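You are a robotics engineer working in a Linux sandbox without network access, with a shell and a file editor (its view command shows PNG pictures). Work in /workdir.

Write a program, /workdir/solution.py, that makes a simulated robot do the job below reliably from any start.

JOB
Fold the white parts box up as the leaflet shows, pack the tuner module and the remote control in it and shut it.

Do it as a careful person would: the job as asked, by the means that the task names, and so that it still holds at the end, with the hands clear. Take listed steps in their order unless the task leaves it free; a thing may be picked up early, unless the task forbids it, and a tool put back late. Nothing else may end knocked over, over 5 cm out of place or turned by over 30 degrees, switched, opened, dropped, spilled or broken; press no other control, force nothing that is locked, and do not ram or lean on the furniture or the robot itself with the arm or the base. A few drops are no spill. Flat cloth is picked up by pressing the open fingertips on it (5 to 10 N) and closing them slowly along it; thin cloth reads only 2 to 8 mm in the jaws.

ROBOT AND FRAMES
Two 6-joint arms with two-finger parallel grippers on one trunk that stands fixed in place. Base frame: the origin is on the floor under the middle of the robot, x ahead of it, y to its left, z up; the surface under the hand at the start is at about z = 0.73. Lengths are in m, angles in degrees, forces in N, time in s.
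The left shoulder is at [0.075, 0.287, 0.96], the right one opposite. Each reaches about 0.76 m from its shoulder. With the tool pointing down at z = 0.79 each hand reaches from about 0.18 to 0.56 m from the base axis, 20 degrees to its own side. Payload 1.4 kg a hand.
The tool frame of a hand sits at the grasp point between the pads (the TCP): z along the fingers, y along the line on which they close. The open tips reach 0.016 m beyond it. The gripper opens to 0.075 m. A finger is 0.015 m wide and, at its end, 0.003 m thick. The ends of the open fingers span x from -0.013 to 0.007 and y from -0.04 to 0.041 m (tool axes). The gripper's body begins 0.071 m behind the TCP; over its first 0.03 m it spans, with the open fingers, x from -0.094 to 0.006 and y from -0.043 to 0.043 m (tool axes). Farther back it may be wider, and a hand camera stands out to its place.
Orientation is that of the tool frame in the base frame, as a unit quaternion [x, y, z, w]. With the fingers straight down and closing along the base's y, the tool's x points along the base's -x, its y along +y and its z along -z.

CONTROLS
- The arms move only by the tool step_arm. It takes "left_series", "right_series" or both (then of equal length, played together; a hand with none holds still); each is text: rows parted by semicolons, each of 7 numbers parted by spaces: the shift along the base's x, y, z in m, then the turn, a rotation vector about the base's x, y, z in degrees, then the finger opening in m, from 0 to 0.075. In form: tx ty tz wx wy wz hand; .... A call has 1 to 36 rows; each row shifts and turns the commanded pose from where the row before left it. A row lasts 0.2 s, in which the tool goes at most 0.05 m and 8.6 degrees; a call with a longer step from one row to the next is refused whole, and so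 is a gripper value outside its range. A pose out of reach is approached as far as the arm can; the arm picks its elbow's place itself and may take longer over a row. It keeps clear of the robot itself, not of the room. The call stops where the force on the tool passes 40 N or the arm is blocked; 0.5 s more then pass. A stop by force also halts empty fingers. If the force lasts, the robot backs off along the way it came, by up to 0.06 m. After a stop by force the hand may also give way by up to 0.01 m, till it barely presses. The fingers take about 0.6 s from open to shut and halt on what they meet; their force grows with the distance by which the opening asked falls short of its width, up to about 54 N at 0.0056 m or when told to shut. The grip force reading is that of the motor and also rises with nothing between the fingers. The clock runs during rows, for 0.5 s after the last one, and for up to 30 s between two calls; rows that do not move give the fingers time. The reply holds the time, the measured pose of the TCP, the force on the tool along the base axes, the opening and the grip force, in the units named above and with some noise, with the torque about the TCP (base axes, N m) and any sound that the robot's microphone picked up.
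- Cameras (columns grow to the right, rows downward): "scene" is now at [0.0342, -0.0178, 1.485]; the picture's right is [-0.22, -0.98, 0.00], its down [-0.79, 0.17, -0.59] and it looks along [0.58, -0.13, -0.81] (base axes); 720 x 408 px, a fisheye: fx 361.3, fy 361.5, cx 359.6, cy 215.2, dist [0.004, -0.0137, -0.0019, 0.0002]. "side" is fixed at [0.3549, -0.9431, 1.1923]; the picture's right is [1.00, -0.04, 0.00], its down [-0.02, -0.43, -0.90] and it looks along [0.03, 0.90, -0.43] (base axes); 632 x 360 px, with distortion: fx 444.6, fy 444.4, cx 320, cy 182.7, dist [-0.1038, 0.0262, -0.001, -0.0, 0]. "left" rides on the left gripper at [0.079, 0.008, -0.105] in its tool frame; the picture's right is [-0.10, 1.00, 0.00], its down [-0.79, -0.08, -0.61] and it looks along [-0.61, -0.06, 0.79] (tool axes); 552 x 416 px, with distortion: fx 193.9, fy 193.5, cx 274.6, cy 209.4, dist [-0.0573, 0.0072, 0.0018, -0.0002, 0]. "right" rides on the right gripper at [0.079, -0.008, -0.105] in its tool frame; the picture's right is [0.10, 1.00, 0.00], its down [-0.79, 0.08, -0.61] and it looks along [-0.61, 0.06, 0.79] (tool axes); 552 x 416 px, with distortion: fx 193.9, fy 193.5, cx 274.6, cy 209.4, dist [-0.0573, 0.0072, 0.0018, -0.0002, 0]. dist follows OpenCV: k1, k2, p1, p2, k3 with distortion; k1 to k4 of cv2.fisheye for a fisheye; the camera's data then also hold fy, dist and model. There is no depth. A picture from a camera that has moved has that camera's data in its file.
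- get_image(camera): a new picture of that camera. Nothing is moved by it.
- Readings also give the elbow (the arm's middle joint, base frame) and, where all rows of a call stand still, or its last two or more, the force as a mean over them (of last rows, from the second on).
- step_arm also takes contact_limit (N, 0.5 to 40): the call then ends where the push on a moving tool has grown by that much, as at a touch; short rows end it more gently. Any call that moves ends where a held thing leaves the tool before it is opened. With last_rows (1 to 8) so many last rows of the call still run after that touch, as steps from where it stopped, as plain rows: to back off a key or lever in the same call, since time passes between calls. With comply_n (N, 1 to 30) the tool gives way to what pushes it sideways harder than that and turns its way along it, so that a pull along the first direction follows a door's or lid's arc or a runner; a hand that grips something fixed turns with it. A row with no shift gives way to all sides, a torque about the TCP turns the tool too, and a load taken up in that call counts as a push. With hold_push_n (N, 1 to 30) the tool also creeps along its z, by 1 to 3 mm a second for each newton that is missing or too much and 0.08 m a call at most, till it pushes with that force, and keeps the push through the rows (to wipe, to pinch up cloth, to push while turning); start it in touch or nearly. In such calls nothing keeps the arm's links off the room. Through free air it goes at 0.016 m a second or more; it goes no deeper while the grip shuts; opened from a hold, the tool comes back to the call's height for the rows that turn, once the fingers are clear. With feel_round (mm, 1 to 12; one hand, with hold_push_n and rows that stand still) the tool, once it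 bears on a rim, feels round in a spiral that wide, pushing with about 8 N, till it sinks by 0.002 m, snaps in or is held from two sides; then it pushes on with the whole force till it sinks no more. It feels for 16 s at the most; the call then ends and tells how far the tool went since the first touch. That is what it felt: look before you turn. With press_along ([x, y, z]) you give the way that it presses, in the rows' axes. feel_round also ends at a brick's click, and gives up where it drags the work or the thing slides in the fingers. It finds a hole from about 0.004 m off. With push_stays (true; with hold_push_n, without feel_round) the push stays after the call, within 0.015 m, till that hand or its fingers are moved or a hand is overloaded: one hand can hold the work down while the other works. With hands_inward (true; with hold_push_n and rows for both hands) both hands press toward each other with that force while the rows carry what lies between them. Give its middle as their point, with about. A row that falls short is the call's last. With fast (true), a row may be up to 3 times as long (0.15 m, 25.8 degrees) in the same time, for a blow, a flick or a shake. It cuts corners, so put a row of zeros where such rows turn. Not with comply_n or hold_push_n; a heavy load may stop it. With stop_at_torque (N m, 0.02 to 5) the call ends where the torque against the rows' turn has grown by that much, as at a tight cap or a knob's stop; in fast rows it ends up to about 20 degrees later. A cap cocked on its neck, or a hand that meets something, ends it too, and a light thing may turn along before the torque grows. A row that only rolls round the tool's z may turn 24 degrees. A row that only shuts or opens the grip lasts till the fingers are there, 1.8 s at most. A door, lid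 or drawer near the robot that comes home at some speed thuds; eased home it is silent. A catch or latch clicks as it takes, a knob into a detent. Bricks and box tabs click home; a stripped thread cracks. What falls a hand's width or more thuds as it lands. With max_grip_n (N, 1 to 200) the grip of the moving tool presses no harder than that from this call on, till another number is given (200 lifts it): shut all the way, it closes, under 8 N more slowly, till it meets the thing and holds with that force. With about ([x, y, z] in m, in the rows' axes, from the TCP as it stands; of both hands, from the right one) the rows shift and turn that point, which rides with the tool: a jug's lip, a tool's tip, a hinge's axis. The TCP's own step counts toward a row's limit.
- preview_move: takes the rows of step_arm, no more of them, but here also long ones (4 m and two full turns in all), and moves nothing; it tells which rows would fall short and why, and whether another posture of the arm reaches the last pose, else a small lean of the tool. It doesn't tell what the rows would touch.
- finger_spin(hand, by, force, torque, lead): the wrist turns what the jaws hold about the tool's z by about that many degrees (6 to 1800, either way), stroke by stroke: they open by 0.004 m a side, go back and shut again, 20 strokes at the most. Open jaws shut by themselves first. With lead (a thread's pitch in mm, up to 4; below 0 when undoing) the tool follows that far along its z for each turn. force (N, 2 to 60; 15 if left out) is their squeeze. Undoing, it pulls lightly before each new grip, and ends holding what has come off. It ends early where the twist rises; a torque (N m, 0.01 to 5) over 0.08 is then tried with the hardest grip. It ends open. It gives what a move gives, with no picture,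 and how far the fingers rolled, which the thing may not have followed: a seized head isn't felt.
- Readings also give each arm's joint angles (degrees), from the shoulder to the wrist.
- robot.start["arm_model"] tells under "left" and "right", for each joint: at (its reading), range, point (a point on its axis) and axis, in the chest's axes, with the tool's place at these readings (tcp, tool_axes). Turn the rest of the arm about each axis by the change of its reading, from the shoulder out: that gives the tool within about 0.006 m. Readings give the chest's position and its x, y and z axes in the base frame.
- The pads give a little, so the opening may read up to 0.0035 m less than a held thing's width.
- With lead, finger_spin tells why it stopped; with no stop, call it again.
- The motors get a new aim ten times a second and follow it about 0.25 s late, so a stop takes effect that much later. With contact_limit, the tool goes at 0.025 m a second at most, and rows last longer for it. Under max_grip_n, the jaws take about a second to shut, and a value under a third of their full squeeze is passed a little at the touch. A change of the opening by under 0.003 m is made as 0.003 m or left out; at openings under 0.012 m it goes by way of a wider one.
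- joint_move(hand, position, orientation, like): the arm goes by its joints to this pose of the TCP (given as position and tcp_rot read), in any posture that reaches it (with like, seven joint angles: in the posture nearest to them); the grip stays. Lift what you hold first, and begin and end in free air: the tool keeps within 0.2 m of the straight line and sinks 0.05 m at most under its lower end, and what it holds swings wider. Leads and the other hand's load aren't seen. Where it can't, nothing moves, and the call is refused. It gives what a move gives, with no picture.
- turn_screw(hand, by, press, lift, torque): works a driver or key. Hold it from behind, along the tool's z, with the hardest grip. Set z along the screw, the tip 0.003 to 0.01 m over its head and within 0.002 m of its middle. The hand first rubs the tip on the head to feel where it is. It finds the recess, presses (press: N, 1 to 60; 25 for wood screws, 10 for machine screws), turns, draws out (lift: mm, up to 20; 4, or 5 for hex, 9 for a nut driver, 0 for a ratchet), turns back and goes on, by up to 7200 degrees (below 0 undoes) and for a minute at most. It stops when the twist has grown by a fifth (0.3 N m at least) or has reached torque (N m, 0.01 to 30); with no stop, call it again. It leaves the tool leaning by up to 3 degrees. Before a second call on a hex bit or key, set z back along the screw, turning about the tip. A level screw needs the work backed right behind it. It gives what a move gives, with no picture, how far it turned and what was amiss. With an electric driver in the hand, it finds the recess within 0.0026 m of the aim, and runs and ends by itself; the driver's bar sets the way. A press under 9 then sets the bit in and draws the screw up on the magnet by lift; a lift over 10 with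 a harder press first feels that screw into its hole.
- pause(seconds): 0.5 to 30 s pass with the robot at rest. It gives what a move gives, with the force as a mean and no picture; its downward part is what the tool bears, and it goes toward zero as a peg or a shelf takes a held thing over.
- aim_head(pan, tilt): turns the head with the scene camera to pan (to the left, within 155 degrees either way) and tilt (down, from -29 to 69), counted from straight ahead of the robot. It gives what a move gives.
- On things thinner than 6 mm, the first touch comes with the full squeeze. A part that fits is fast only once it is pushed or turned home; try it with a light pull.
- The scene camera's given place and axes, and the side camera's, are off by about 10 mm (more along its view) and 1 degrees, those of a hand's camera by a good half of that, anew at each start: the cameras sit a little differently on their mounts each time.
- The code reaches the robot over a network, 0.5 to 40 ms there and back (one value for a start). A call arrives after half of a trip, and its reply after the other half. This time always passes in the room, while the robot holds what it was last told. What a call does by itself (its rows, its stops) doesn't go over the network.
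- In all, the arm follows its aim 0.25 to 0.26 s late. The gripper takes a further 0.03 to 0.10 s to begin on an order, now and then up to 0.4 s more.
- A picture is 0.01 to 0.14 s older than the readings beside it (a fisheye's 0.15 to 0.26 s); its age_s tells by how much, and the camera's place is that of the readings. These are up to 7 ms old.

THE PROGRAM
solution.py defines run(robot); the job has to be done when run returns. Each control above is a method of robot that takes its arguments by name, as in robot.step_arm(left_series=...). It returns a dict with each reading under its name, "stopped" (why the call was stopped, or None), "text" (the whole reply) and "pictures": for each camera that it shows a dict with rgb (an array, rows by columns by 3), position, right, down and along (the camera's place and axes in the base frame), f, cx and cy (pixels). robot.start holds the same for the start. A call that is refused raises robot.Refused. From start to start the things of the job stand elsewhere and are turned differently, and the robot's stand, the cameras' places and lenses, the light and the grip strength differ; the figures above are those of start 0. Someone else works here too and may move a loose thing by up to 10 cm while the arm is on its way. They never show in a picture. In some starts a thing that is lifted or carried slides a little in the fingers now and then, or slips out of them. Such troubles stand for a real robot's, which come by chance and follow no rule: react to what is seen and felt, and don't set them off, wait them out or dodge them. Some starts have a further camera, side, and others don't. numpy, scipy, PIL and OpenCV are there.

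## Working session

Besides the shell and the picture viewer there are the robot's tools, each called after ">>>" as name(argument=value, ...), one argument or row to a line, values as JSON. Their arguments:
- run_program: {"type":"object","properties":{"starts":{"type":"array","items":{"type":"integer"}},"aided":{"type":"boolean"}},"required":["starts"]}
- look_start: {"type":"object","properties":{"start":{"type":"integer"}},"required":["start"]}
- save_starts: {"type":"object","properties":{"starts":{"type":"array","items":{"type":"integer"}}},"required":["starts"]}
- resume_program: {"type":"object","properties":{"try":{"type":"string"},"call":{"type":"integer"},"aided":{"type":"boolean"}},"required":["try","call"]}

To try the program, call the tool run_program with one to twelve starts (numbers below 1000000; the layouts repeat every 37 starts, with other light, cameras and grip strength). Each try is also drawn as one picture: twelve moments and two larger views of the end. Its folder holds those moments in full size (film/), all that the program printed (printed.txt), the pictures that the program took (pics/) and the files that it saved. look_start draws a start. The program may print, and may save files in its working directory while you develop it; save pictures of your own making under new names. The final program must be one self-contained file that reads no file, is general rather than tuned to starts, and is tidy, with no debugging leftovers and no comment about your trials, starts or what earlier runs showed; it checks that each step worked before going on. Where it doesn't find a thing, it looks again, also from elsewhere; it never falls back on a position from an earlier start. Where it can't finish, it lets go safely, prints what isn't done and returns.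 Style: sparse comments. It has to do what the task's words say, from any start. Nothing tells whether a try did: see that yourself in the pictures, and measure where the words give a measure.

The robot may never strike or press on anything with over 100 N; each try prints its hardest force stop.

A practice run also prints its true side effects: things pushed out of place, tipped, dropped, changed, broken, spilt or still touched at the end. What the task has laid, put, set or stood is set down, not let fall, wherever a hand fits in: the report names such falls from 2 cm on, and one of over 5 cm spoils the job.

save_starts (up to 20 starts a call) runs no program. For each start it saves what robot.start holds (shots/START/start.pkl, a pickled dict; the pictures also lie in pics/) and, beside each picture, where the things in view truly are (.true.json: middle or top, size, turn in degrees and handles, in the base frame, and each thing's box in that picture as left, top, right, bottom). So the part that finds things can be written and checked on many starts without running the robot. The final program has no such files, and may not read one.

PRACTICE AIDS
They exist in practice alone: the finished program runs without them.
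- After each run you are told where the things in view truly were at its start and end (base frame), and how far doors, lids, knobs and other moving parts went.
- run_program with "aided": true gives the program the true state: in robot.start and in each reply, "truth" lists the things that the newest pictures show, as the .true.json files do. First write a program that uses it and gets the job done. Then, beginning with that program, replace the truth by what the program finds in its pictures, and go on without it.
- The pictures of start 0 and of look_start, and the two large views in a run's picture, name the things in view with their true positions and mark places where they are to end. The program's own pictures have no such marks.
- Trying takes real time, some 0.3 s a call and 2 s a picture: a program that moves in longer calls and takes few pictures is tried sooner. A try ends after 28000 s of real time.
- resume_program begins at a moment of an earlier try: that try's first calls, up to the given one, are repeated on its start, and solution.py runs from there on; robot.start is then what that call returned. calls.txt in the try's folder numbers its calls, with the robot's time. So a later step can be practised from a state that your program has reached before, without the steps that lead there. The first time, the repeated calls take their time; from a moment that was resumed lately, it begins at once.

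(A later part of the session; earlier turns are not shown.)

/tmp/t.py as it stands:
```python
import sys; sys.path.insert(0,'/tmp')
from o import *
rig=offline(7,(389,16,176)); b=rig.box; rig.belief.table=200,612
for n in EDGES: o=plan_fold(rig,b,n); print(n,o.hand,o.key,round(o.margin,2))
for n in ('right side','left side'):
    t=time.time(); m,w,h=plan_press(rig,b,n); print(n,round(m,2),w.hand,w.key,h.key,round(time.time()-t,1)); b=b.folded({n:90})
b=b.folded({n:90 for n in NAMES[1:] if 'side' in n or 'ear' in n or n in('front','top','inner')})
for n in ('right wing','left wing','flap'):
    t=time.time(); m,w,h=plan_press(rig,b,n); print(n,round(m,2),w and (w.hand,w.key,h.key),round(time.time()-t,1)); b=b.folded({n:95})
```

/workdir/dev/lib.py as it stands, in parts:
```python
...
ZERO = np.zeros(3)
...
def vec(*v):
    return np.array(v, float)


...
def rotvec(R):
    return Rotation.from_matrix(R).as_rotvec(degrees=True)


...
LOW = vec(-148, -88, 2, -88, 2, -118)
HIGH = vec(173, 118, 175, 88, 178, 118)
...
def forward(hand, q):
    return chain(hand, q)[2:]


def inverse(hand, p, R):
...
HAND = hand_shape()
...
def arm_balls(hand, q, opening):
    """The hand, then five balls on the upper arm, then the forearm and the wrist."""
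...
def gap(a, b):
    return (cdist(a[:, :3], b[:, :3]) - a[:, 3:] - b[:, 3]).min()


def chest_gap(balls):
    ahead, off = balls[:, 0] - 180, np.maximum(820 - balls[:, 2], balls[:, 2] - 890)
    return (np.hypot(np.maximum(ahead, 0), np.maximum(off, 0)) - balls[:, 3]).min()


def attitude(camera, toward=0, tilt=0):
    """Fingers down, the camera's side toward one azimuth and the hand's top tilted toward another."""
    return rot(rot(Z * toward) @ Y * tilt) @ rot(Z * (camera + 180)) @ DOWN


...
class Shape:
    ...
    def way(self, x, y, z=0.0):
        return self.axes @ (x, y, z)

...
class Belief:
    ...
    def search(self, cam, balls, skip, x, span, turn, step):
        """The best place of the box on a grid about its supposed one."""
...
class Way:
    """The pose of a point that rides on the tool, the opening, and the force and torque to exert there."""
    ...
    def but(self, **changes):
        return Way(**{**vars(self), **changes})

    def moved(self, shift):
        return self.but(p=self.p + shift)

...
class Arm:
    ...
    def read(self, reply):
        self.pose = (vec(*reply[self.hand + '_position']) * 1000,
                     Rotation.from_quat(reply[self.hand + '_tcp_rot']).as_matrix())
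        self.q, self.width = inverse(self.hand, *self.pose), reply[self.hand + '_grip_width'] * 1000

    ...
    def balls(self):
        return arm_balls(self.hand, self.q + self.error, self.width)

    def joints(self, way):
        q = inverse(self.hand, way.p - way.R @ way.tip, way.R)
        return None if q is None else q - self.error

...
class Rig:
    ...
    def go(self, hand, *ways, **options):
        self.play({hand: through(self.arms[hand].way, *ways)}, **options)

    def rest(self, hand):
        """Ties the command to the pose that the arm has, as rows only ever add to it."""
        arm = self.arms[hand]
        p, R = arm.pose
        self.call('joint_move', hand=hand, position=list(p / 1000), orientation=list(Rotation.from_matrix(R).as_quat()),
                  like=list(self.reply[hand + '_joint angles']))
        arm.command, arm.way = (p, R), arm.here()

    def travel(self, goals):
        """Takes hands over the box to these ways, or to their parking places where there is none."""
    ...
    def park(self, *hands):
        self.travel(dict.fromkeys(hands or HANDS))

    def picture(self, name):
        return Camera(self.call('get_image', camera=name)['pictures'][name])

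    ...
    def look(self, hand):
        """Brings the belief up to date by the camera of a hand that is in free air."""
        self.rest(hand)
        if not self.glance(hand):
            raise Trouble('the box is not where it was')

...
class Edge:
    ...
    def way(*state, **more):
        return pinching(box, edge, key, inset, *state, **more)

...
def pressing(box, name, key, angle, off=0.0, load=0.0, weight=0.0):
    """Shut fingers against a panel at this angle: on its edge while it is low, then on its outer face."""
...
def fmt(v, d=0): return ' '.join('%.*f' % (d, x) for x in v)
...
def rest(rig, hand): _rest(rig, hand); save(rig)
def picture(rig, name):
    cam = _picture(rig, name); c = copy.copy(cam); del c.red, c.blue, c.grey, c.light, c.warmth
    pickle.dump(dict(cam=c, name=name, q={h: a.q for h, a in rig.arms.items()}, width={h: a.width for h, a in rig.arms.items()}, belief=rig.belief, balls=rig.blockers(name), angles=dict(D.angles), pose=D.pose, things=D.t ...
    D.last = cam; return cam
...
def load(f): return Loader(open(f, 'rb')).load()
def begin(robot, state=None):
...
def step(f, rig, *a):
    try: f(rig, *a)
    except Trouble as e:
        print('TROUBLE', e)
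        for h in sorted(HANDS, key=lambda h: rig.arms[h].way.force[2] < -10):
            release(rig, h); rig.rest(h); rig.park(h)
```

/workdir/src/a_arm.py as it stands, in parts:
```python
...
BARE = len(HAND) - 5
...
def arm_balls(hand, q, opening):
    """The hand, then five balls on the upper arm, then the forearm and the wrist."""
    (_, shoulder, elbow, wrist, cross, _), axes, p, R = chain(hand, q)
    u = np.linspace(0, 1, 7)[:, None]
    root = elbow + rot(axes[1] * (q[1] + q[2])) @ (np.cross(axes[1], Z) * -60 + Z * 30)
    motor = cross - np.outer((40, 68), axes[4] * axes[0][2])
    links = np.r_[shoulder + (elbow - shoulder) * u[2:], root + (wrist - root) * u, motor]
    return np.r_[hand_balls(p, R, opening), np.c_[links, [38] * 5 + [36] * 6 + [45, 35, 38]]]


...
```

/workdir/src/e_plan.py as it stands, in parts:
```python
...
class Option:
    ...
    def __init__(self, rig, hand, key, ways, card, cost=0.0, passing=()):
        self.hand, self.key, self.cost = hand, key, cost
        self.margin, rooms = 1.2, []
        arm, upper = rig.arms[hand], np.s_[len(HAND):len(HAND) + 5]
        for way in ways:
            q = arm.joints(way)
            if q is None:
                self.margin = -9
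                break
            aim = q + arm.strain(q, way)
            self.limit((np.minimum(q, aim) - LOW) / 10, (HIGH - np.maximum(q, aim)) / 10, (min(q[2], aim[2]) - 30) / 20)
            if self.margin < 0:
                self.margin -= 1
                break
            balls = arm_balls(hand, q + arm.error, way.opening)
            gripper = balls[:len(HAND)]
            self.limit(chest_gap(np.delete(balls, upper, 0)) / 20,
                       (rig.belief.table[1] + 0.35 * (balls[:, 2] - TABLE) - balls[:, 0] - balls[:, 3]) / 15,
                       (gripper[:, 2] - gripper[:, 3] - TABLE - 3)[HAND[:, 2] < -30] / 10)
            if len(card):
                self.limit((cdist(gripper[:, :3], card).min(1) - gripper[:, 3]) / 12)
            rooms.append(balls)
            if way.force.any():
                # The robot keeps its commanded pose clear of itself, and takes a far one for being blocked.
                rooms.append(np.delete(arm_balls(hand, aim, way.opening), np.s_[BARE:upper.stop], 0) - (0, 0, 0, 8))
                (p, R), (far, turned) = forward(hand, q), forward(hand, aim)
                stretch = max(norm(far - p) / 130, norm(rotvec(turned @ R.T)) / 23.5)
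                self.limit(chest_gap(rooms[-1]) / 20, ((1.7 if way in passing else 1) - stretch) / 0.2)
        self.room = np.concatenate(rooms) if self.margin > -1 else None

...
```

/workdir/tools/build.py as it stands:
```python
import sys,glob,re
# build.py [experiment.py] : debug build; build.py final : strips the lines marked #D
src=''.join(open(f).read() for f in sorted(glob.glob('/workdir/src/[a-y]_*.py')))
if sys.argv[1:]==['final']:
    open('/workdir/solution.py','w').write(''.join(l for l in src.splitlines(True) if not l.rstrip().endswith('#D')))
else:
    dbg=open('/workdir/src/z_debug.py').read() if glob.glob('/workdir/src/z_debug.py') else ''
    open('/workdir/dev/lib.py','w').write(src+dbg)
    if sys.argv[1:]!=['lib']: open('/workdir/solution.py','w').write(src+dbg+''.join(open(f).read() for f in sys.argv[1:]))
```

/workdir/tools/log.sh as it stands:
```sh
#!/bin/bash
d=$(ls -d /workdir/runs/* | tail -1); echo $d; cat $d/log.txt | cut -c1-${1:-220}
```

```bash
cd /workdir && cat > exp/e.py <<'E'
def run(robot):
    import re
    rig = begin(robot); rig.park(); rng = np.random.default_rng(1); out = []
    def rand(hand, z, near=None):
        s = 1 if hand == 'left' else -1
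        while True:
            p = vec(rng.uniform(260, 540), s * rng.uniform(-200, 250), z)
            if near is not None: p[:2] = near[:2] + rng.normal(0, 110, 2)
            R = attitude(rng.uniform(0, 360), rng.uniform(0, 360), rng.uniform(0, 40)); q = inverse(hand, p, R)
            if q is not None and (q > LOW + 8).all() and (q < HIGH - 8).all() and q[2] > 35 and p[0] < 540:
                b = arm_balls(hand, q, 0)
                if chest_gap(np.delete(b, np.s_[len(HAND):len(HAND) + 5], 0)) > 25: return p, R, q, b
    for i in range(30):
        p, R, q, b = rand('left', 800)
        if gap(b, rig.arms['right'].balls()) < 60: continue
        try: rig.travel({'left': Way(p, R, opening=0)}); rig.rest('left'); rig.rest('right')
        except Trouble as e: print(e); rig.rest('left'); continue
        L = rig.arms['left']; A = L.balls(); p0, R0 = rig.arms['right'].pose; n = 0
        for j in range(400):
            pt, Rt, qt, bt = rand('right', rng.uniform(790, 900), p)
            if not -30 < gap(bt, A) < 0: continue
            qs = [qt - vec(t, 0, 0, 0, 0, 0) for t in np.linspace(21, 0, 30)]
            if gap(arm_balls('right', qs[0], 0), A) < 70: continue
            poses = [(p0, R0)] + [forward('right', k) for k in qs]
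            rows = ';'.join(' '.join('%.5f' % v for v in (*(b[0] - a[0]) / 1000, *rotvec(b[1] @ a[1].T), 0)) for a, b in zip(poses, poses[1:]))
            try: t = robot.preview_move(right_series=rows)['text']
            except robot.Refused as e: print(e); continue
            out.append((L.q.copy(), qs, t)); n += 1
            if len(out) < 3: print(t[:700])
            if n >= 14: break
    pickle.dump(out, open('cal.pkl', 'wb')); print(len(out))
E
python tools/build.py exp/e.py
```

```text
(no output)
```

>>> run_program(
  starts=[7],
  aided=true,
)

```text
start 7: the program ran to its end; ended at 200 s after 494 calls; force stops 0; side effects: none; picture: runs/036_start7/film.png
truly, at the start (base frame, m): white parts box middle [0.389, 0.016, 0.731], turned 176.0 degrees; tuner module middle [0.52, 0.301, 0.738], turned 4.0 degrees; white parts box inside top [0.389, 0.014, 0.733], turned 176.0 degrees; remote control middle [0.381, -0.438, 0.738], turned 114.0 degrees; white parts box right front ear middle [0.271, 0.122, 0.731], turned to -0.0 degrees (shut 90.0, open 0.0); white parts box front wall middle [0.396, 0.116, 0.731], turned to -0.0 degrees (shut 90.0, open 0.0); white parts box right side middle [0.263, 0.025, 0.731], turned to -0.0 degrees (shut 90.0, open 0.0); white parts box wall top middle [0.398, 0.149, 0.731], turned to -0.0 degrees (shut 90.0, open 0.0); white parts box inner wall middle [0.401, 0.181, 0.731], turned to -0.0 degrees (shut 90.0, open 0.0); white parts box right lid wing middle [0.261, -0.175, 0.731], turned to 0.0 degrees (shut 90.0, open 0.0); white parts box right back ear middle [0.257, -0.072, 0.731], turned to 0.0 degrees (shut 90.0, open 0.0); white parts box lid middle [0.375, -0.18, 0.731],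 turned to -0.0 degrees (shut 90.0, open 0.0); white parts box back wall middle [0.381, -0.085, 0.731], turned to -0.0 degrees (shut 90.0, open 0.0); white parts box lid flap middle [0.368, -0.27, 0.731], turned to -0.0 degrees (shut 90.0, open 0.0); white parts box left front ear middle [0.521, 0.104, 0.731], turned to -0.0 degrees (shut 90.0, open 0.0); white parts box left side middle [0.514, 0.007, 0.731], turned to 0.0 degrees (shut 90.0, open 0.0)
truly, at the end (base frame, m): white parts box middle [0.389, 0.016, 0.731], turned 176.0 degrees; tuner module middle [0.52, 0.301, 0.738], turned 4.0 degrees; white parts box inside top [0.389, 0.014, 0.733], turned 176.0 degrees; remote control middle [0.381, -0.438, 0.738], turned 114.0 degrees; white parts box front wall middle [0.396, 0.116, 0.731], turned to -0.0 degrees (shut 90.0, open 0.0); white parts box wall top middle [0.398, 0.149, 0.731], turned to -0.0 degrees (shut 90.0, open 0.0); white parts box inner wall middle [0.401, 0.181, 0.731], turned to -0.0 degrees (shut 90.0, open 0.0); white parts box left front ear middle [0.521, 0.104, 0.731], turned to -0.0 degrees (shut 90.0, open 0.0); white parts box left side middle [0.514, 0.007, 0.731], turned to 0.0 degrees (shut 90.0, open 0.0); white parts box right front ear middle [0.271, 0.122, 0.731], turned to -0.0 degrees (shut 90.0, open 0.0); white parts box right side middle [0.263, 0.025, 0.731], turned to -0.0 degrees (shut 90.0, open 0.0); white parts box back wall middle [0.381, -0.085, 0.731], turned to -0.0 degrees (shut 90.0, open 0.0); white parts box left back ear middle [0.507, -0.091, 0.731], turned to 0.0 degrees (shut 90.0, open 0.0); white parts box right back ear middle [0.257, -0.072, 0.731], turned to 0.0 degrees (shut 90.0, open 0.0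); white parts box lid flap middle [0.368, -0.27, 0.731], turned to -0.0 degrees (shut 90.0, open 0.0); white parts box lid middle [0.375, -0.18, 0.731], turned to -0.0 degrees (shut 90.0, open 0.0)
truly, parts that move: white parts box right front ear turns from 90 (shut) to 0 (open) degrees: -0 at the start, -0 to -0 on the way, -0 at the end; white parts box front wall turns from 90 (shut) to 0 (open) degrees: -0 at the start, -0 to -0 on the way, -0 at the end; white parts box right side turns from 90 (shut) to 0 (open) degrees: -0 at the start, -0 to -0 on the way, -0 at the end; white parts box wall top turns from 90 (shut) to 0 (open) degrees: -0 at the start, -0 to -0 on the way, -0 at the end; white parts box inner wall turns from 90 (shut) to 0 (open) degrees: -0 at the start, -0 to -0 on the way, -0 at the end; white parts box right lid wing turns from 90 (shut) to 0 (open) degrees: 0 at the start, 0 to 0 on the way, 0 at the end; white parts box right back ear turns from 90 (shut) to 0 (open) degrees: 0 at the start, 0 to 0 on the way, 0 at the end; white parts box lid turns from 90 (shut) to 0 (open) degrees: -0 at the start, -0 to -0 on the way, -0 at the end
```

```bash
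cd /workdir; tools/log.sh 700
```

```text
/workdir/runs/036_start7
right hand would fall short: row 28, 29, 30 (row 28: the arm would meet the other arm; short by 0.009 m and 1.0 degrees; no clear posture reaches the last pose from here; it does with the tool turned by [9.0, 10.0, 6.0] degrees about the base axes)
right hand would fall short: row 17, 18, 19, 20, 21, 22, 23, 24, 25, 26, 27, 28, 29, 30 (row 17: the arm would meet the other arm; short by 0.003 m and 0.0 degrees; no clear posture reaches the last pose from here; it does with the tool turned by [7.0, -13.0, -2.0] degrees about the base axes)
406
```

```bash
cd /workdir && cat > /tmp/t3.py <<'E'
import sys,glob,re,collections; sys.path.insert(0,'/workdir/dev')
from lib import *
out=pickle.load(open('/workdir/runs/036_start7/cal.pkl','rb'))
n=len(HAND)
def part(i): return 'finger' if i<34 else 'palm' if i<43 else 'motor%d'%(i-43) if i<46 else 'knob' if i==46 else 'cam%d'%(i-47) if i<52 else 'upper' if i<57 else 'fore%d'%(i-57) if i<64 else 'wr%d'%(i-64)
res=collections.defaultdict(list); data=[]; why=collections.Counter()
for qL,qs,t in out:
    m=re.search(r'\(row (\d+): ([^;)]*)',t); why[m and m.group(2)]+=1
    if m and 'other arm' not in m.group(2): continue
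    k=int(m.group(1))-2 if m else 29
    if k<0: why['first']+=1; continue
    data.append((qL,qs[k],bool(m)))
    A,B=arm_balls('left',qL,0),arm_balls('right',qs[k],0); d=cdist(A[:,:3],B[:,:3])-A[:,3:]-B[:,3]; i,j=np.unravel_index(d.argmin(),d.shape)
    res[tuple(sorted((part(i),part(j))))].append('%.0f%s'%(d.min(),'' if m else '*'))
print(why); pickle.dump(data,open('/tmp/cal.pkl','wb'))
for k,v in sorted(res.items(),key=lambda kv:-len(kv[1])): print(k,' '.join(sorted(v,key=lambda s:float(s.strip('*')))[::max(1,len(v)//12)]))
E
python /tmp/t3.py
```

```text
Counter({'the arm would meet the other arm': 218, None: 188, 'first': 1})
('cam4', 'palm') -30* -27* -22* -21* -20* -18* -13* -11* -8* -7* -5* -3* -3* -2* -2* -0*
('wr1', 'wr1') -12 -10 -9* -6 -4 -4 -3* -2 -0 2 3 4 6
('fore6', 'wr1') -2* 2 3 4 4 4 5 5 5 6 7 8
('palm', 'wr1') -5* -3 -1 -1 1 7 11 16 18 19 22 29
('cam4', 'wr1') -19 -17 -13* -12* -11* -9* -9* -7* -7* -6 -6* -5 -5 -4 -3* -2* -1 -1*
('cam4', 'finger') -31 -26* -25* -25* -24* -22* -21* -12* -12* -9 -8* -7* -7* -6* -3*
('palm', 'palm') -21* -17 -14* -12* -12 -10* -9* -8 -7* -7 -5* -5* -5 -4* -2 -0* 0 5
('cam4', 'cam4') -25* -24 -23* -21* -20* -17* -16* -15* -12* -10* -10* -8* -7* -7* -6* -3* -1*
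('finger', 'palm') -18 -10* -10 -10 -5 -2 -2* -2 -1* -1* -1* -0* 8 9 17
('cam4', 'motor0') -46 -26* -25* -23* -22* -21 -21* -17* -16* -13* -12* -9* -4* -3
('cam4', 'motor1') -22 -20* -20 -19* -17* -16 -15 -14* -7* -7* -6* -6 -4 -3*
('wr0', 'wr1') -13 -12* -8* -6 -5 -4 -4 -4 1 1 3 11
('motor2', 'wr1') -14 -9 -7* -5 -4 -3 -1* -0* -0* 2
('cam1', 'cam4') -25* -18* -15* -13* -11 -10* -3* -3* 4
('motor1', 'wr1') -8 -8 -7 -4 -2* -2 1
('knob', 'palm') -13 -12 -10* -6* -5* -2* -1*
('finger', 'finger') -17* -13* -12 -6* -2* -1*
('knob', 'wr1') -7 -5 -3 -2 3 6
('cam4', 'fore6') -13 -10 -8 -6* -6 -4*
('cam4', 'knob') -12* -10* -10* -7* -6*
('cam2', 'cam4') -19* -9* -8* -8* 0
('finger', 'wr1') -1 3 6 10
('motor0', 'wr1') -9 -5 -2
('finger', 'knob') -3* -3 7
('cam4', 'motor2') -10* -7* -1*
('cam4', 'wr0') -22* -15 -12*
('cam3', 'cam4') -21* -19* -18*
('fore6', 'fore6') 7 14
('cam0', 'cam4') -13* -4*
('palm', 'wr0') 15
('fore4', 'fore6') 3
('motor1', 'palm') 4
('cam2', 'palm') -1*
('fore6', 'palm') 18
('cam2', 'wr1') -12
('fore2', 'fore6') 13
('fore6', 'motor2') -0
('fore6', 'upper') 20
('cam1', 'palm') -12*
('cam0', 'finger') -18*
```

```bash
cd /workdir && python - <<'E'
s=open('exp/e.py').read()
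s=s.replace("for i in range(30):","for i in range(9):").replace("p, R, q, b = rand('left', 800)","p, R, q, b = rand('left', 800, vec(520, 60, 0))")
s=s.replace("for j in range(400):","for j in range(1500):").replace("rand('right', rng.uniform(790, 900), p)","rand('right', rng.uniform(740, 900), vec(260, 60, 0))").replace("rng.uniform(260, 540)","rng.uniform(230, 540)")
s=s.replace("if not -30 < gap(bt, A) < 0: continue","if not -20 < gap(bt, A[52:62]) < 10 or gap(bt, np.delete(A, np.s_[52:62], 0)) < 0: continue").replace("n >= 14","n >= 20").replace("np.linspace(21, 0, 30)","np.linspace(24, 0, 30)").replace("< 70: continue","< 80: continue")
s=s.replace("and p[0] < 540","and 230 < p[0] < 540")
open('exp/e.py','w').write(s)
E
python tools/build.py exp/e.py
```

```text
(no output)
```

>>> run_program(
  starts=[7],
  aided=true,
)

```text
start 7: the program ran to its end; ended at 76 s after 57 calls; force stops 0; side effects: none; picture: runs/037_start7/film.png
truly, at the start (base frame, m): white parts box middle [0.389, 0.016, 0.731], turned 176.0 degrees; tuner module middle [0.52, 0.301, 0.738], turned 4.0 degrees; white parts box inside top [0.389, 0.014, 0.733], turned 176.0 degrees; remote control middle [0.381, -0.438, 0.738], turned 114.0 degrees; white parts box right front ear middle [0.271, 0.122, 0.731], turned to -0.0 degrees (shut 90.0, open 0.0); white parts box front wall middle [0.396, 0.116, 0.731], turned to -0.0 degrees (shut 90.0, open 0.0); white parts box right side middle [0.263, 0.025, 0.731], turned to -0.0 degrees (shut 90.0, open 0.0); white parts box wall top middle [0.398, 0.149, 0.731], turned to -0.0 degrees (shut 90.0, open 0.0); white parts box inner wall middle [0.401, 0.181, 0.731], turned to -0.0 degrees (shut 90.0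, open 0.0); white parts box right lid wing middle [0.261, -0.175, 0.731], turned to 0.0 degrees (shut 90.0, open 0.0); white parts box right back ear middle [0.257, -0.072, 0.731], turned to 0.0 degrees (shut 90.0, open 0.0); white parts box lid middle [0.375, -0.18, 0.731], turned to -0.0 degrees (shut 90.0, open 0.0); white parts box back wall middle [0.381, -0.085, 0.731], turned to -0.0 degrees (shut 90.0, open 0.0); white parts box lid flap middle [0.368, -0.27, 0.731], turned to -0.0 degrees (shut 90.0, open 0.0); white parts box left front ear middle [0.521, 0.104, 0.731], turned to -0.0 degrees (shut 90.0, open 0.0); white parts box left side middle [0.514, 0.007, 0.731], turned to 0.0 degrees (shut 90.0, open 0.0)
truly, at the end (base frame, m): white parts box middle [0.389, 0.016, 0.731], turned 176.0 degrees; tuner module middle [0.52, 0.301, 0.738], turned 4.0 degrees; white parts box inside top [0.389, 0.014, 0.733], turned 176.0 degrees; remote control middle [0.381, -0.438, 0.738], turned 114.0 degrees; white parts box wall top middle [0.398, 0.149, 0.731], turned to -0.0 degrees (shut 90.0, open 0.0); white parts box inner wall middle [0.401, 0.181, 0.731], turned to -0.0 degrees (shut 90.0, open 0.0); white parts box front wall middle [0.396, 0.116, 0.731], turned to -0.0 degrees (shut 90.0, open 0.0); white parts box right front ear middle [0.271, 0.122, 0.731], turned to -0.0 degrees (shut 90.0, open 0.0); white parts box right side middle [0.263, 0.025, 0.731], turned to -0.0 degrees (shut 90.0, open 0.0); white parts box left front ear middle [0.521, 0.104, 0.731], turned to -0.0 degrees (shut 90.0, open 0.0); white parts box lid flap middle [0.368, -0.27, 0.731], turned to -0.0 degrees (shut 90.0, open 0.0); white parts box left side middle [0.514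, 0.007, 0.731], turned to 0.0 degrees (shut 90.0, open 0.0); white parts box back wall middle [0.381, -0.085, 0.731], turned to -0.0 degrees (shut 90.0, open 0.0); white parts box right back ear middle [0.257, -0.072, 0.731], turned to 0.0 degrees (shut 90.0, open 0.0); white parts box right lid wing middle [0.261, -0.175, 0.731], turned to 0.0 degrees (shut 90.0, open 0.0); white parts box lid middle [0.375, -0.18, 0.731], turned to -0.0 degrees (shut 90.0, open 0.0)
truly, parts that move: white parts box right front ear turns from 90 (shut) to 0 (open) degrees: -0 at the start, -0 to -0 on the way, -0 at the end; white parts box front wall turns from 90 (shut) to 0 (open) degrees: -0 at the start, -0 to -0 on the way, -0 at the end; white parts box right side turns from 90 (shut) to 0 (open) degrees: -0 at the start, -0 to -0 on the way, -0 at the end; white parts box wall top turns from 90 (shut) to 0 (open) degrees: -0 at the start, -0 to -0 on the way, -0 at the end; white parts box inner wall turns from 90 (shut) to 0 (open) degrees: -0 at the start, -0 to -0 on the way, -0 at the end; white parts box right lid wing turns from 90 (shut) to 0 (open) degrees: 0 at the start, 0 to 0 on the way, 0 at the end; white parts box right back ear turns from 90 (shut) to 0 (open) degrees: 0 at the start, 0 to 0 on the way, 0 at the end; white parts box lid turns from 90 (shut) to 0 (open) degrees: -0 at the start, -0 to -0 on the way, -0 at the end
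```

```bash
cd /workdir; cp /tmp/cal.pkl /tmp/cal0.pkl; sed -i 's/036_start7/037_start7/' /tmp/t3.py; python /tmp/t3.py
```

```text
Counter({None: 22, 'the arm would meet the other arm': 6})
('fore4', 'wr1') -5* -4* -3* -3 0* -0* 1* 2* 2* 2* 3* 4* 6* 7* 7* 8* 10*
('fore3', 'wr1') -3 3* 4*
('fore6', 'wr1') 6 13
('finger', 'palm') 1* 1*
('fore2', 'wr1') 8 14
('upper', 'wr1') 9*
('cam4', 'finger') 3*
```

```bash
cd /workdir && cat > exp/e.py <<'E'
def run(robot):
    import re
    rig = begin(robot, ('034_start7', 38)); L, R = rig.arms['left'], rig.arms['right']
    def probe(label):
        A, C = L.balls(), arm_balls('left', inverse('left', *L.command), 0)
        for lean, x in ((-10, 0), (0, 0), (-10, 30), (10, 60)):
            goal = pressing(rig.box, 'right side', [0, -90, lean, 0], 72, 14).moved(vec(x, 0, 55)); qt = R.joints(goal)
            qs = [qt + vec(t, 0, 0, 0, 0, 0) for t in np.linspace(-15, 14, 30)]
            poses = [R.command] + [forward('right', k) for k in qs]
            rows = ';'.join(' '.join('%.5f' % v for v in (*(b[0] - a[0]) / 1000, *rotvec(b[1] @ a[1].T), 0)) for a, b in zip(poses, poses[1:]))
            t = robot.preview_move(right_series=rows)['text']; m = re.search(r'\(row (\d+): ([^;)]*)', t); k = int(m.group(1)) - 2 if m else 29
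            B = arm_balls('right', qs[k], 0); d = cdist(B[:, :3], C[:, :3]) - B[:, 3:] - C[:, 3]
            print(label, lean, x, k, m and m.group(2), 'gap measured %.0f commanded %.0f' % (gap(A, B), gap(B, C)), np.unravel_index(d.argmin(), d.shape), fmt(qs[k]), fmt(B[65]))
    probe('loaded'); print(robot.start['left_joint angles'], robot.start['left_elbow'], robot.start['right_joint angles'])
    rig.go('left', L.way.but(force=ZERO)); probe('unloaded')
    rig.rest('left'); probe('rested')
E
python tools/build.py exp/e.py
```

```text
(no output)
```

>>> resume_program(
  try="034_start7",
  call=38,
  aided=true,
)

```text
start 7: the program ran to its end; ended at 65 s after 14 calls; force stops 0; side effects: none; picture: runs/038_start7/film.png
truly, at the start (base frame, m): white parts box middle [0.389, 0.016, 0.731], turned 176.0 degrees; tuner module middle [0.52, 0.301, 0.738], turned 4.0 degrees; white parts box inside top [0.389, 0.014, 0.733], turned 176.0 degrees; remote control middle [0.381, -0.438, 0.738], turned 114.0 degrees; white parts box right front ear middle [0.271, 0.122, 0.731], turned to -0.0 degrees (shut 90.0, open 0.0); white parts box front wall middle [0.396, 0.116, 0.731], turned to -0.0 degrees (shut 90.0, open 0.0); white parts box right side middle [0.263, 0.025, 0.731], turned to -0.0 degrees (shut 90.0, open 0.0); white parts box wall top middle [0.398, 0.149, 0.731], turned to -0.0 degrees (shut 90.0, open 0.0); white parts box inner wall middle [0.401, 0.181, 0.731], turned to -0.0 degrees (shut 90.0, open 0.0); white parts box right lid wing middle [0.261, -0.175, 0.731], turned to 0.0 degrees (shut 90.0, open 0.0); white parts box right back ear middle [0.257, -0.072, 0.731], turned to 0.0 degrees (shut 90.0,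 open 0.0); white parts box lid middle [0.375, -0.18, 0.731], turned to -0.0 degrees (shut 90.0, open 0.0); white parts box back wall middle [0.381, -0.085, 0.731], turned to -0.0 degrees (shut 90.0, open 0.0); white parts box lid flap middle [0.368, -0.27, 0.731], turned to -0.0 degrees (shut 90.0, open 0.0); white parts box left front ear middle [0.521, 0.104, 0.731], turned to -0.0 degrees (shut 90.0, open 0.0); white parts box left side middle [0.514, 0.007, 0.731], turned to 0.0 degrees (shut 90.0, open 0.0)
truly, at the end (base frame, m): white parts box middle [0.393, 0.015, 0.732], turned 175.0 degrees; tuner module middle [0.52, 0.301, 0.738], turned 4.0 degrees; white parts box inside top [0.393, 0.013, 0.733], turned 175.0 degrees; remote control middle [0.381, -0.438, 0.738], turned 114.0 degrees; white parts box inner wall middle [0.407, 0.179, 0.732], turned to 0.1 degrees (shut 90.0, open 0.0); white parts box wall top middle [0.404, 0.148, 0.732], turned to -0.0 degrees (shut 90.0, open 0.0); white parts box front wall middle [0.401, 0.115, 0.732], turned to -0.0 degrees (shut 90.0, open 0.0); white parts box left front ear middle [0.526, 0.102, 0.732], turned to 0.0 degrees (shut 90.0, open 0.0); white parts box right front ear middle [0.296, 0.121, 0.759], turned to -0.1 degrees (shut 90.0, open 0.0); white parts box left side middle [0.518, 0.005, 0.732], turned to 0.0 degrees (shut 90.0, open 0.0); white parts box right side middle [0.287, 0.024, 0.759], turned to 71.6 degrees (shut 90.0, open 0.0); white parts box lid flap middle [0.369, -0.271, 0.731], turned to 0.0 degrees (shut 90.0, open 0.0); white parts box right lid wing middle [0.263, -0.174, 0.732], turned to 0.1 degrees (shut 90.0, open 0.0); white parts box back wall middle [0.384, -0.085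, 0.732], turned to 0.0 degrees (shut 90.0, open 0.0); white parts box left back ear middle [0.51, -0.093, 0.732], turned to 0.2 degrees (shut 90.0, open 0.0); white parts box lid middle [0.376, -0.181, 0.732], turned to -0.0 degrees (shut 90.0, open 0.0)
truly, parts that move: white parts box right front ear turns from 90 (shut) to 0 (open) degrees: -0 at the start, -0.1 to -0 on the way, -0.1 at the end; white parts box front wall turns from 90 (shut) to 0 (open) degrees: -0 at the start, -0 to 0.1 on the way, -0 at the end; white parts box right side turns from 90 (shut) to 0 (open) degrees: -0 at the start, -0 to 71.6 on the way, 71.6 at the end; white parts box wall top turns from 90 (shut) to 0 (open) degrees: -0 at the start, -0 to -0 on the way, -0 at the end; white parts box inner wall turns from 90 (shut) to 0 (open) degrees: -0 at the start, -0 to 0.1 on the way, 0.1 at the end; white parts box right lid wing turns from 90 (shut) to 0 (open) degrees: 0 at the start, 0 to 0.1 on the way, 0.1 at the end; white parts box right back ear turns from 90 (shut) to 0 (open) degrees: 0 at the start, 0 to 0 on the way, -0 at the end; white parts box lid turns from 90 (shut) to 0 (open) degrees: -0 at the start, -0.1 to -0 on the way, -0 at the end
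```

```bash
cd /workdir; tools/log.sh | sed 's/np.int64//g'
```

```text
/workdir/runs/038_start7
loaded -10 0 24 the arm would meet the robot's body gap measured 34 commanded 19 ((65), (55)) 66 43 77 65 80 -24 266 159 1001 38
loaded 0 0 23 the arm would meet the robot's body gap measured 30 commanded 21 ((65), (54)) 68 39 84 58 89 -20 241 156 1009 38
loaded -10 30 18 the arm would meet the other arm gap measured 42 commanded 23 ((65), (59)) 57 47 70 69 80 -27 346 134 1001 38
loaded 10 60 13 the arm would meet the other arm gap measured 44 commanded 28 ((65), (59)) 55 41 80 54 98 -23 351 116 1011 38
[16.7, 58.5, 0.0, 72.2, 52.6, 80.7, -24.5] [0.295, 0.2299, 1.0979] [-8.1, 3.9, 0.0, 109.7, 66.5, 89.9, -8.1]
unloaded -10 0 24 the arm would meet the robot's body gap measured 35 commanded 36 ((65), (55)) 66 43 77 65 80 -24 266 159 1001 38
unloaded 0 0 23 the arm would meet the robot's body gap measured 31 commanded 31 ((65), (54)) 68 39 84 58 89 -20 241 156 1009 38
unloaded -10 30 28 the arm would meet the robot's body gap measured 23 commanded 24 ((65), (55)) 67 47 70 69 80 -27 267 177 1001 38
unloaded 10 60 29 None gap measured 7 commanded 7 ((65), (54)) 71 41 80 54 98 -23 226 180 1011 38
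rested -10 0 24 the arm would meet the robot's body gap measured 35 commanded 35 ((65), (55)) 66 43 77 65 80 -24 266 159 1001 38
rested 0 0 23 the arm would meet the robot's body gap measured 31 commanded 31 ((65), (54)) 68 39 84 58 89 -20 241 156 1009 38
rested -10 30 28 the arm would meet the other arm gap measured 22 commanded 23 ((65), (55)) 67 47 70 69 80 -27 267 177 1001 38
rested 10 60 29 None gap measured 7 commanded 7 ((65), (54)) 71 41 80 54 98 -23 226 180 1011 38
```

```bash
cd /workdir && python - <<'E'
p='/workdir/src/a_arm.py'; s=open(p).read()
s=s.replace("[38] * 5 + [36] * 6 + [45, 35, 38]","[42] * 5 + [52, 54, 54, 48, 40, 38, 48, 35, 40]"); open(p,'w').write(s)
p='/workdir/src/e_plan.py'; s=open(p).read()
s=s.replace("np.s_[BARE:upper.stop], 0) - (0, 0, 0, 8))","np.s_[BARE:upper.stop], 0))"); open(p,'w').write(s)
E
python tools/build.py lib; python /tmp/t.py | sed 's/np.float64//g'; python /tmp/o.py | sed 's/np.float64//g' | tail -8
cat > exp/e.py <<'E'
def run(robot):
    rig = begin(robot, ('034_start7', 33 - 2)) if 0 else begin(robot, ('032_start7', 31)); rig.look('right')
    step(press_over, rig, 'right side')
    step(fold, rig, 'left side', 55, 90)
    step(press_over, rig, 'left side')
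    for n in ('right front ear', 'left front ear', 'right back ear', 'left back ear'): step(fold_ear, rig, n, 80, 87)
    step(fold, rig, 'top', 10, 17)
    rig.park(); rig.picture('scene')
    step(roll_front, rig)
    rig.park(); rig.picture('scene')
E
python tools/build.py exp/e.py
```

```text
top left [0, 1, 0] 1.2
flap right [0, -1, 0] 1.2
right side right [0, 1, 25] 0.85
left side left [45, -1, -12] 0.88
right wing right [-10, 1, 0] 0.66
left wing right [0, 1, 0] 1.2
right side 1 right [0, -90, -10, 0] (((-50.0), -160, 3.0), (90.0), 10, 90) 1.2
left side 0.99 left [45, 0, -10, -25] (((55.0), 0, 3.0), (-130.0), 10, -90) 1.5
right wing 0.88 ('right', [10, 90, -10, 0], (((0.0), 100, 3.0), (90.0), 25, 45)) 1.2
left wing 1 ('right', [0, -90, 5, 0], (((60.0), 150, 3.0), (130.0), 10, 90)) 0.9
flap 1 ('right', [-40, 45, 5, 0], ((0, 145, 3.0), (90.0), 25, 45)) 0.8
right front ear 1 left (-1, 30, 3, 0) ((0, 50, 3.0), (-50.0), 10, -90) 0.5
left front ear 1 left (1, 15, 3, 0) ((0, 100, 3.0), (-90.0), 10, 45) 0.3
right back ear 1 right (-1, 30, 3, 0) ((0, -50, 3.0), (50.0), 10, 90) 0.5
left back ear 1 right (-1, 30, 3, 0) ((0, -50, 3.0), (130.0), 10, -90) 0.3
1 left (-20, 1, 0) ((0, 35, 3.0), (-90.0), 25, 45) 0.7
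remote control right (0, 0, 0) 1.2
tuner module left (0, 0, 15) 1.2
0.35582579045631196 ('right', (0, 1, 0), ((-25, -10, 20), (90.0), 25, 90))
```

>>> resume_program(
  try="032_start7",
  call=31,
  aided=true,
)

```text
start 7: the program ran to its end; ended at 492 s after 197 calls; force stops 0; side effects: none; picture: runs/039_start7/film.png
truly, at the start (base frame, m): white parts box middle [0.389, 0.016, 0.731], turned 176.0 degrees; tuner module middle [0.52, 0.301, 0.738], turned 4.0 degrees; white parts box inside top [0.389, 0.014, 0.733], turned 176.0 degrees; remote control middle [0.381, -0.438, 0.738], turned 114.0 degrees; white parts box right front ear middle [0.271, 0.122, 0.731], turned to -0.0 degrees (shut 90.0, open 0.0); white parts box front wall middle [0.396, 0.116, 0.731], turned to -0.0 degrees (shut 90.0, open 0.0); white parts box right side middle [0.263, 0.025, 0.731], turned to -0.0 degrees (shut 90.0, open 0.0); white parts box wall top middle [0.398, 0.149, 0.731], turned to -0.0 degrees (shut 90.0, open 0.0); white parts box inner wall middle [0.401, 0.181, 0.731], turned to -0.0 degrees (shut 90.0, open 0.0); white parts box right lid wing middle [0.261, -0.175, 0.731], turned to 0.0 degrees (shut 90.0, open 0.0); white parts box right back ear middle [0.257, -0.072, 0.731], turned to 0.0 degrees (shut 90.0, open 0.0); white parts box lid middle [0.375, -0.18, 0.731], turned to -0.0 degrees (shut 90.0, open 0.0); white parts box back wall middle [0.381, -0.085, 0.731], turned to -0.0 degrees (shut 90.0, open 0.0); white parts box lid flap middle [0.368, -0.27, 0.731], turned to -0.0 degrees (shut 90.0, open 0.0); white parts box left front ear middle [0.521, 0.104, 0.731], turned to -0.0 degrees (shut 90.0, open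 0.0); white parts box left side middle [0.514, 0.007, 0.731], turned to 0.0 degrees (shut 90.0, open 0.0)
truly, at the end (base frame, m): white parts box middle [0.389, 0.013, 0.731], turned 177.0 degrees; tuner module middle [0.52, 0.301, 0.738], turned 4.0 degrees; white parts box inside top [0.389, 0.012, 0.733], turned 177.0 degrees; remote control middle [0.381, -0.438, 0.738], turned 114.0 degrees; white parts box lid flap middle [0.374, -0.273, 0.732], turned to 0.0 degrees (shut 90.0, open 0.0); white parts box right lid wing middle [0.265, -0.18, 0.732], turned to 0.1 degrees (shut 90.0, open 0.0); white parts box lid middle [0.379, -0.183, 0.732], turned to -0.1 degrees (shut 90.0, open 0.0); white parts box inner wall middle [0.394, 0.112, 0.811], turned to 8.6 degrees (shut 90.0, open 0.0); white parts box wall top middle [0.394, 0.121, 0.78], turned to 47.0 degrees (shut 90.0, open 0.0); white parts box right front ear middle [0.325, 0.087, 0.761], turned to 86.2 degrees (shut 90.0, open 0.0); green magnet ring middle [0.288, -0.586, 0.745], turned -78.0 degrees; white parts box front wall middle [0.393, 0.103, 0.754], turned to 51.1 degrees (shut 90.0, open 0.0); white parts box left lid wing middle [0.492, -0.192, 0.732], turned to 0.1 degrees (shut 90.0, open 0.0); spacer ring middle [0.388, -0.585, 0.745], turned -90.0 degrees; white parts box back wall middle [0.384, -0.087, 0.732], turned to 0.1 degrees (shut 90.0, open 0.0); white parts box right back ear middle [0.317, -0.053, 0.761], turned to 86.1 degrees (shut 90.0, open 0.0)
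truly, parts that move: white parts box right front ear turns from 90 (shut) to 0 (open) degrees: -0 at the start, -31.2 to 142.9 on the way, 86.2 at the end; white parts box front wall turns from 90 (shut) to 0 (open) degrees: -0 at the start, -7.6 to 90.5 on the way, 51.1 at the end; white parts box right side turns from 90 (shut) to 0 (open) degrees: -0 at the start, -0 to 149.4 on the way, 88.6 at the end; white parts box wall top turns from 90 (shut) to 0 (open) degrees: -0 at the start, -0.1 to 82.1 on the way, 47 at the end; white parts box inner wall turns from 90 (shut) to 0 (open) degrees: -0 at the start, -0 to 20.1 on the way, 8.6 at the end; white parts box right lid wing turns from 90 (shut) to 0 (open) degrees: 0 at the start, 0 to 0.1 on the way, 0.1 at the end; white parts box right back ear turns from 90 (shut) to 0 (open) degrees: 0 at the start, -31.6 to 145.6 on the way, 86.1 at the end; white parts box lid turns from 90 (shut) to 0 (open) degrees: -0 at the start, -0.6 to -0 on the way, -0.1 at the end
```

```bash
cd /workdir; tools/log.sh | sed 's/np.float64//g'
```

```text
/workdir/runs/039_start7
33 PRESS right side right [0, -90, -10, 0] (((-50.0), -160, 3.0), (90.0), 10, 90) 1 |
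43 pressed | r tip 54 1 23 err -3 1 -4 F -4 0 -16 g 0.0 | RFear -31 Rside 149 RBear -32
44 up | r tip 120 0 88 err 0 0 -2 F 0 -1 2 g 0.0 | RFear -14 Rside 88 RBear -14
48 FOLD left side left [45, 1, 25] 1.07 |
58 pinch from -0 inset 11 top 52 end 63 wait 0.0 | l tip -83 -46 69 err 2 -1 -6 F -0 -1 4 g 74.9 | Lside 16
67 pinch from 16 inset 12 top 70 end 59 wait 0.0 | l tip -83 -46 71 err 1 -1 -4 F -0 -1 4 g 74.5 | Lside 25 | box moved -5 0 1 tilt 0
76 pinch from 24 inset 15 top 81 end 55 wait 0.0 | l tip -81 -46 71 err 1 -1 -4 F -0 -0 2 g 75.0 | Lside 35
85 pinch from 35 inset 19 top 149 end 13 wait 0.0 | l tip -37 -45 74 err 1 0 -1 F -0 0 -0 g 74.7 | Lside 61
87 PRESS left side left [45, 90, 5, -25] (((55.0), 0, 3.0), (-130.0), 10, 45) 0.98 |
97 pressed | l tip -57 -52 20 err 0 -7 -7 F 4 1 -16 g 0.0 | LFear -28 Lside 147 LBear -28
98 up | l tip -114 -45 84 err 3 0 -6 F 0 -2 3 g 0.0 | LFear -12 Lside 86 LBear -13
102 EAR right front ear left (-1, 30, 3, 0) ((0, 50, 3.0), (-50.0), 10, -90) 1 |
110 cracked | l tip 74 -100 16 err 15 -14 -5 F -2 5 -4 g 45.2 | RFear 35 front -2 Rside 96
112 top, wait 8.0 | l tip 94 -73 12 err 17 -41 -12 F -3 9 -11 g 26.7 | RFear 25 front -8 Rside 109 top 4 inner 2 back 2 | box moved 0 -6 1 tilt 2
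114 up | l tip 32 -95 83 err 2 -1 -2 F 1 -1 2 g 56.4 | RFear 14 front -0 Rside 88 top 1 back 0
117 cracked | l tip 54 -82 22 err -5 4 1 F 0 1 -1 g 45.4 | RFear 72 Rside 86
119 top, wait 8.0 | l tip 77 -35 23 err -0 -3 -1 F -1 2 -4 g 26.7 | RFear 142 Rside 82
121 up | l tip 30 -94 84 err -0 -0 -1 F 0 0 0 g 56.8 | RFear 85 Rside 78
   123 VISION left True 0.61 -2.3 6.9 -0.4 {'RFear': '92/85'}
125 EAR left front ear left (1, 15, 12, 0) ((0, 50, 3.0), (-130.0), 10, 90) 1 |
133 cracked | l tip -59 -83 18 err -0 3 -3 F 1 1 1 g 44.9 | LFear 70 Lside 82
135 top, wait 8.0 | l tip -78 -35 24 err 3 -2 -0 F 0 1 -0 g 26.8 | LFear 147 Lside 73
137 up | l tip -34 -93 81 err 0 1 -4 F 0 -0 1 g 57.5 | LFear 87 Lside 76
141 EAR right back ear right (-1, 30, 3, 0) ((0, -50, 3.0), (90.0), 10, 45) 1 |
150 cracked | r tip 59 83 21 err -1 -3 0 F -0 -1 0 g 45.0 | Rside 92 RBear 75
152 top, wait 8.0 | r tip 78 38 21 err 1 5 -3 F -0 -1 -2 g 27.0 | Rside 82 RBear 145
154 up | r tip 31 93 84 err 1 -1 -1 F 0 1 2 g 57.1 | Rside 79 RBear 86
157 nudged | r tip 94 29 42 err -3 -1 0 F -3 0 1 g 40.4 | Rside 92
158 left | r tip 111 29 84 err -1 -1 -1 F 0 1 2 g 40.0 | Rside 89
160 EAR left back ear right (-1, 30, 3, 0) ((0, -50, 3.0), (130.0), 10, -90) 1 |
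168 cracked | r tip -55 85 17 err 4 -1 -4 F 0 -1 1 g 45.1 | Lside 92 LBear 74
170 top, wait 8.0 | r tip -77 37 24 err 0 4 0 F 0 -1 -2 g 26.8 | Lside 80 LBear 146
172 up | r tip -31 94 84 err -0 0 -1 F -0 -1 -1 g 56.9 | Lside 78 LBear 86
175 nudged | r tip -94 31 37 err 3 1 -5 F 3 -0 -0 g 40.2 | Lside 92
176 left | r tip -108 29 81 err 4 -1 -4 F 1 2 6 g 39.9 | Lside 87
178 FOLD top left [0, 1, 25] 1.04 |
190 pinch from 1 inset 6 top 31 end 66 wait 12.0 | l tip 1 -124 74 err 1 -0 -1 F 2 -2 6 g 74.7 | top 6
200 pinch from 8 inset 6 top 38 end 65 wait 6.0 | l tip -0 -125 74 err -0 -1 -1 F 2 -1 5 g 75.0 | top 8 inner 5 | box moved 1 4 0 tilt 0
204 ROLL left (-20, 1, 0) ((0, 35, 3.0), (-90.0), 25, 45) 1 |
212 entry | l tip -19 -205 8 err 1 1 2 F -0 1 -1 g 0.0 |
214 15 27 46 40 0 2 0 | l tip -18 -174 50 err 2 -5 0 F 0 4 -1 g 0.0 | front 10 top 20 inner 14
215 45 34 43 35 0 2 0 | l tip -20 -125 93 err 0 1 3 F 0 3 -1 g 0.0 | front 39 top 27 inner 18
216 70 36 42 28 0 2 0 | l tip -18 -78 104 err 2 4 1 F 0 2 -1 g 0.0 | RFear 87 front 72 Rside 86 top 20 inner 13
217 88 38 42 22 0 3 0 | l tip -18 -44 100 err 2 5 -1 F 0 1 -2 g 0.0 | RFear 90 front 90 LFear 90
218 89 75 40 20 45 4 0 | l tip -20 -26 79 err 0 4 2 F -0 1 -6 g 45.6 | front 88 top 53 inner 20
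219 89 100 38 20 50 5 1 | l tip -20 -25 76 err -0 4 17 F -1 1 -9 g 48.5 | top 55
220 90 130 38 12 42 4 4 | l tip -19 -27 69 err 1 9 30 F -1 4 -14 g 41.9 | RFear 92 front 90 top 61 LFear 92
221 90 160 40 3 24 1 5 | l tip -19 -40 60 err 1 10 36 F -1 6 -15 g 25.7 | top 72
222 90 180 42 0 8 0 5 | l tip -19 -53 58 err 1 10 40 F -1 6 -16 g 12.5 | Rside 88 top 82
223 squeezed | l tip -20 -51 60 err 0 12 42 F -1 7 -19 g 0.0 | inner 9
224 open | l tip -19 -70 85 err 1 -0 -3 F -0 -0 4 g 29.9 | RFear 88 front 73 top 62 inner 12 LFear 88
```

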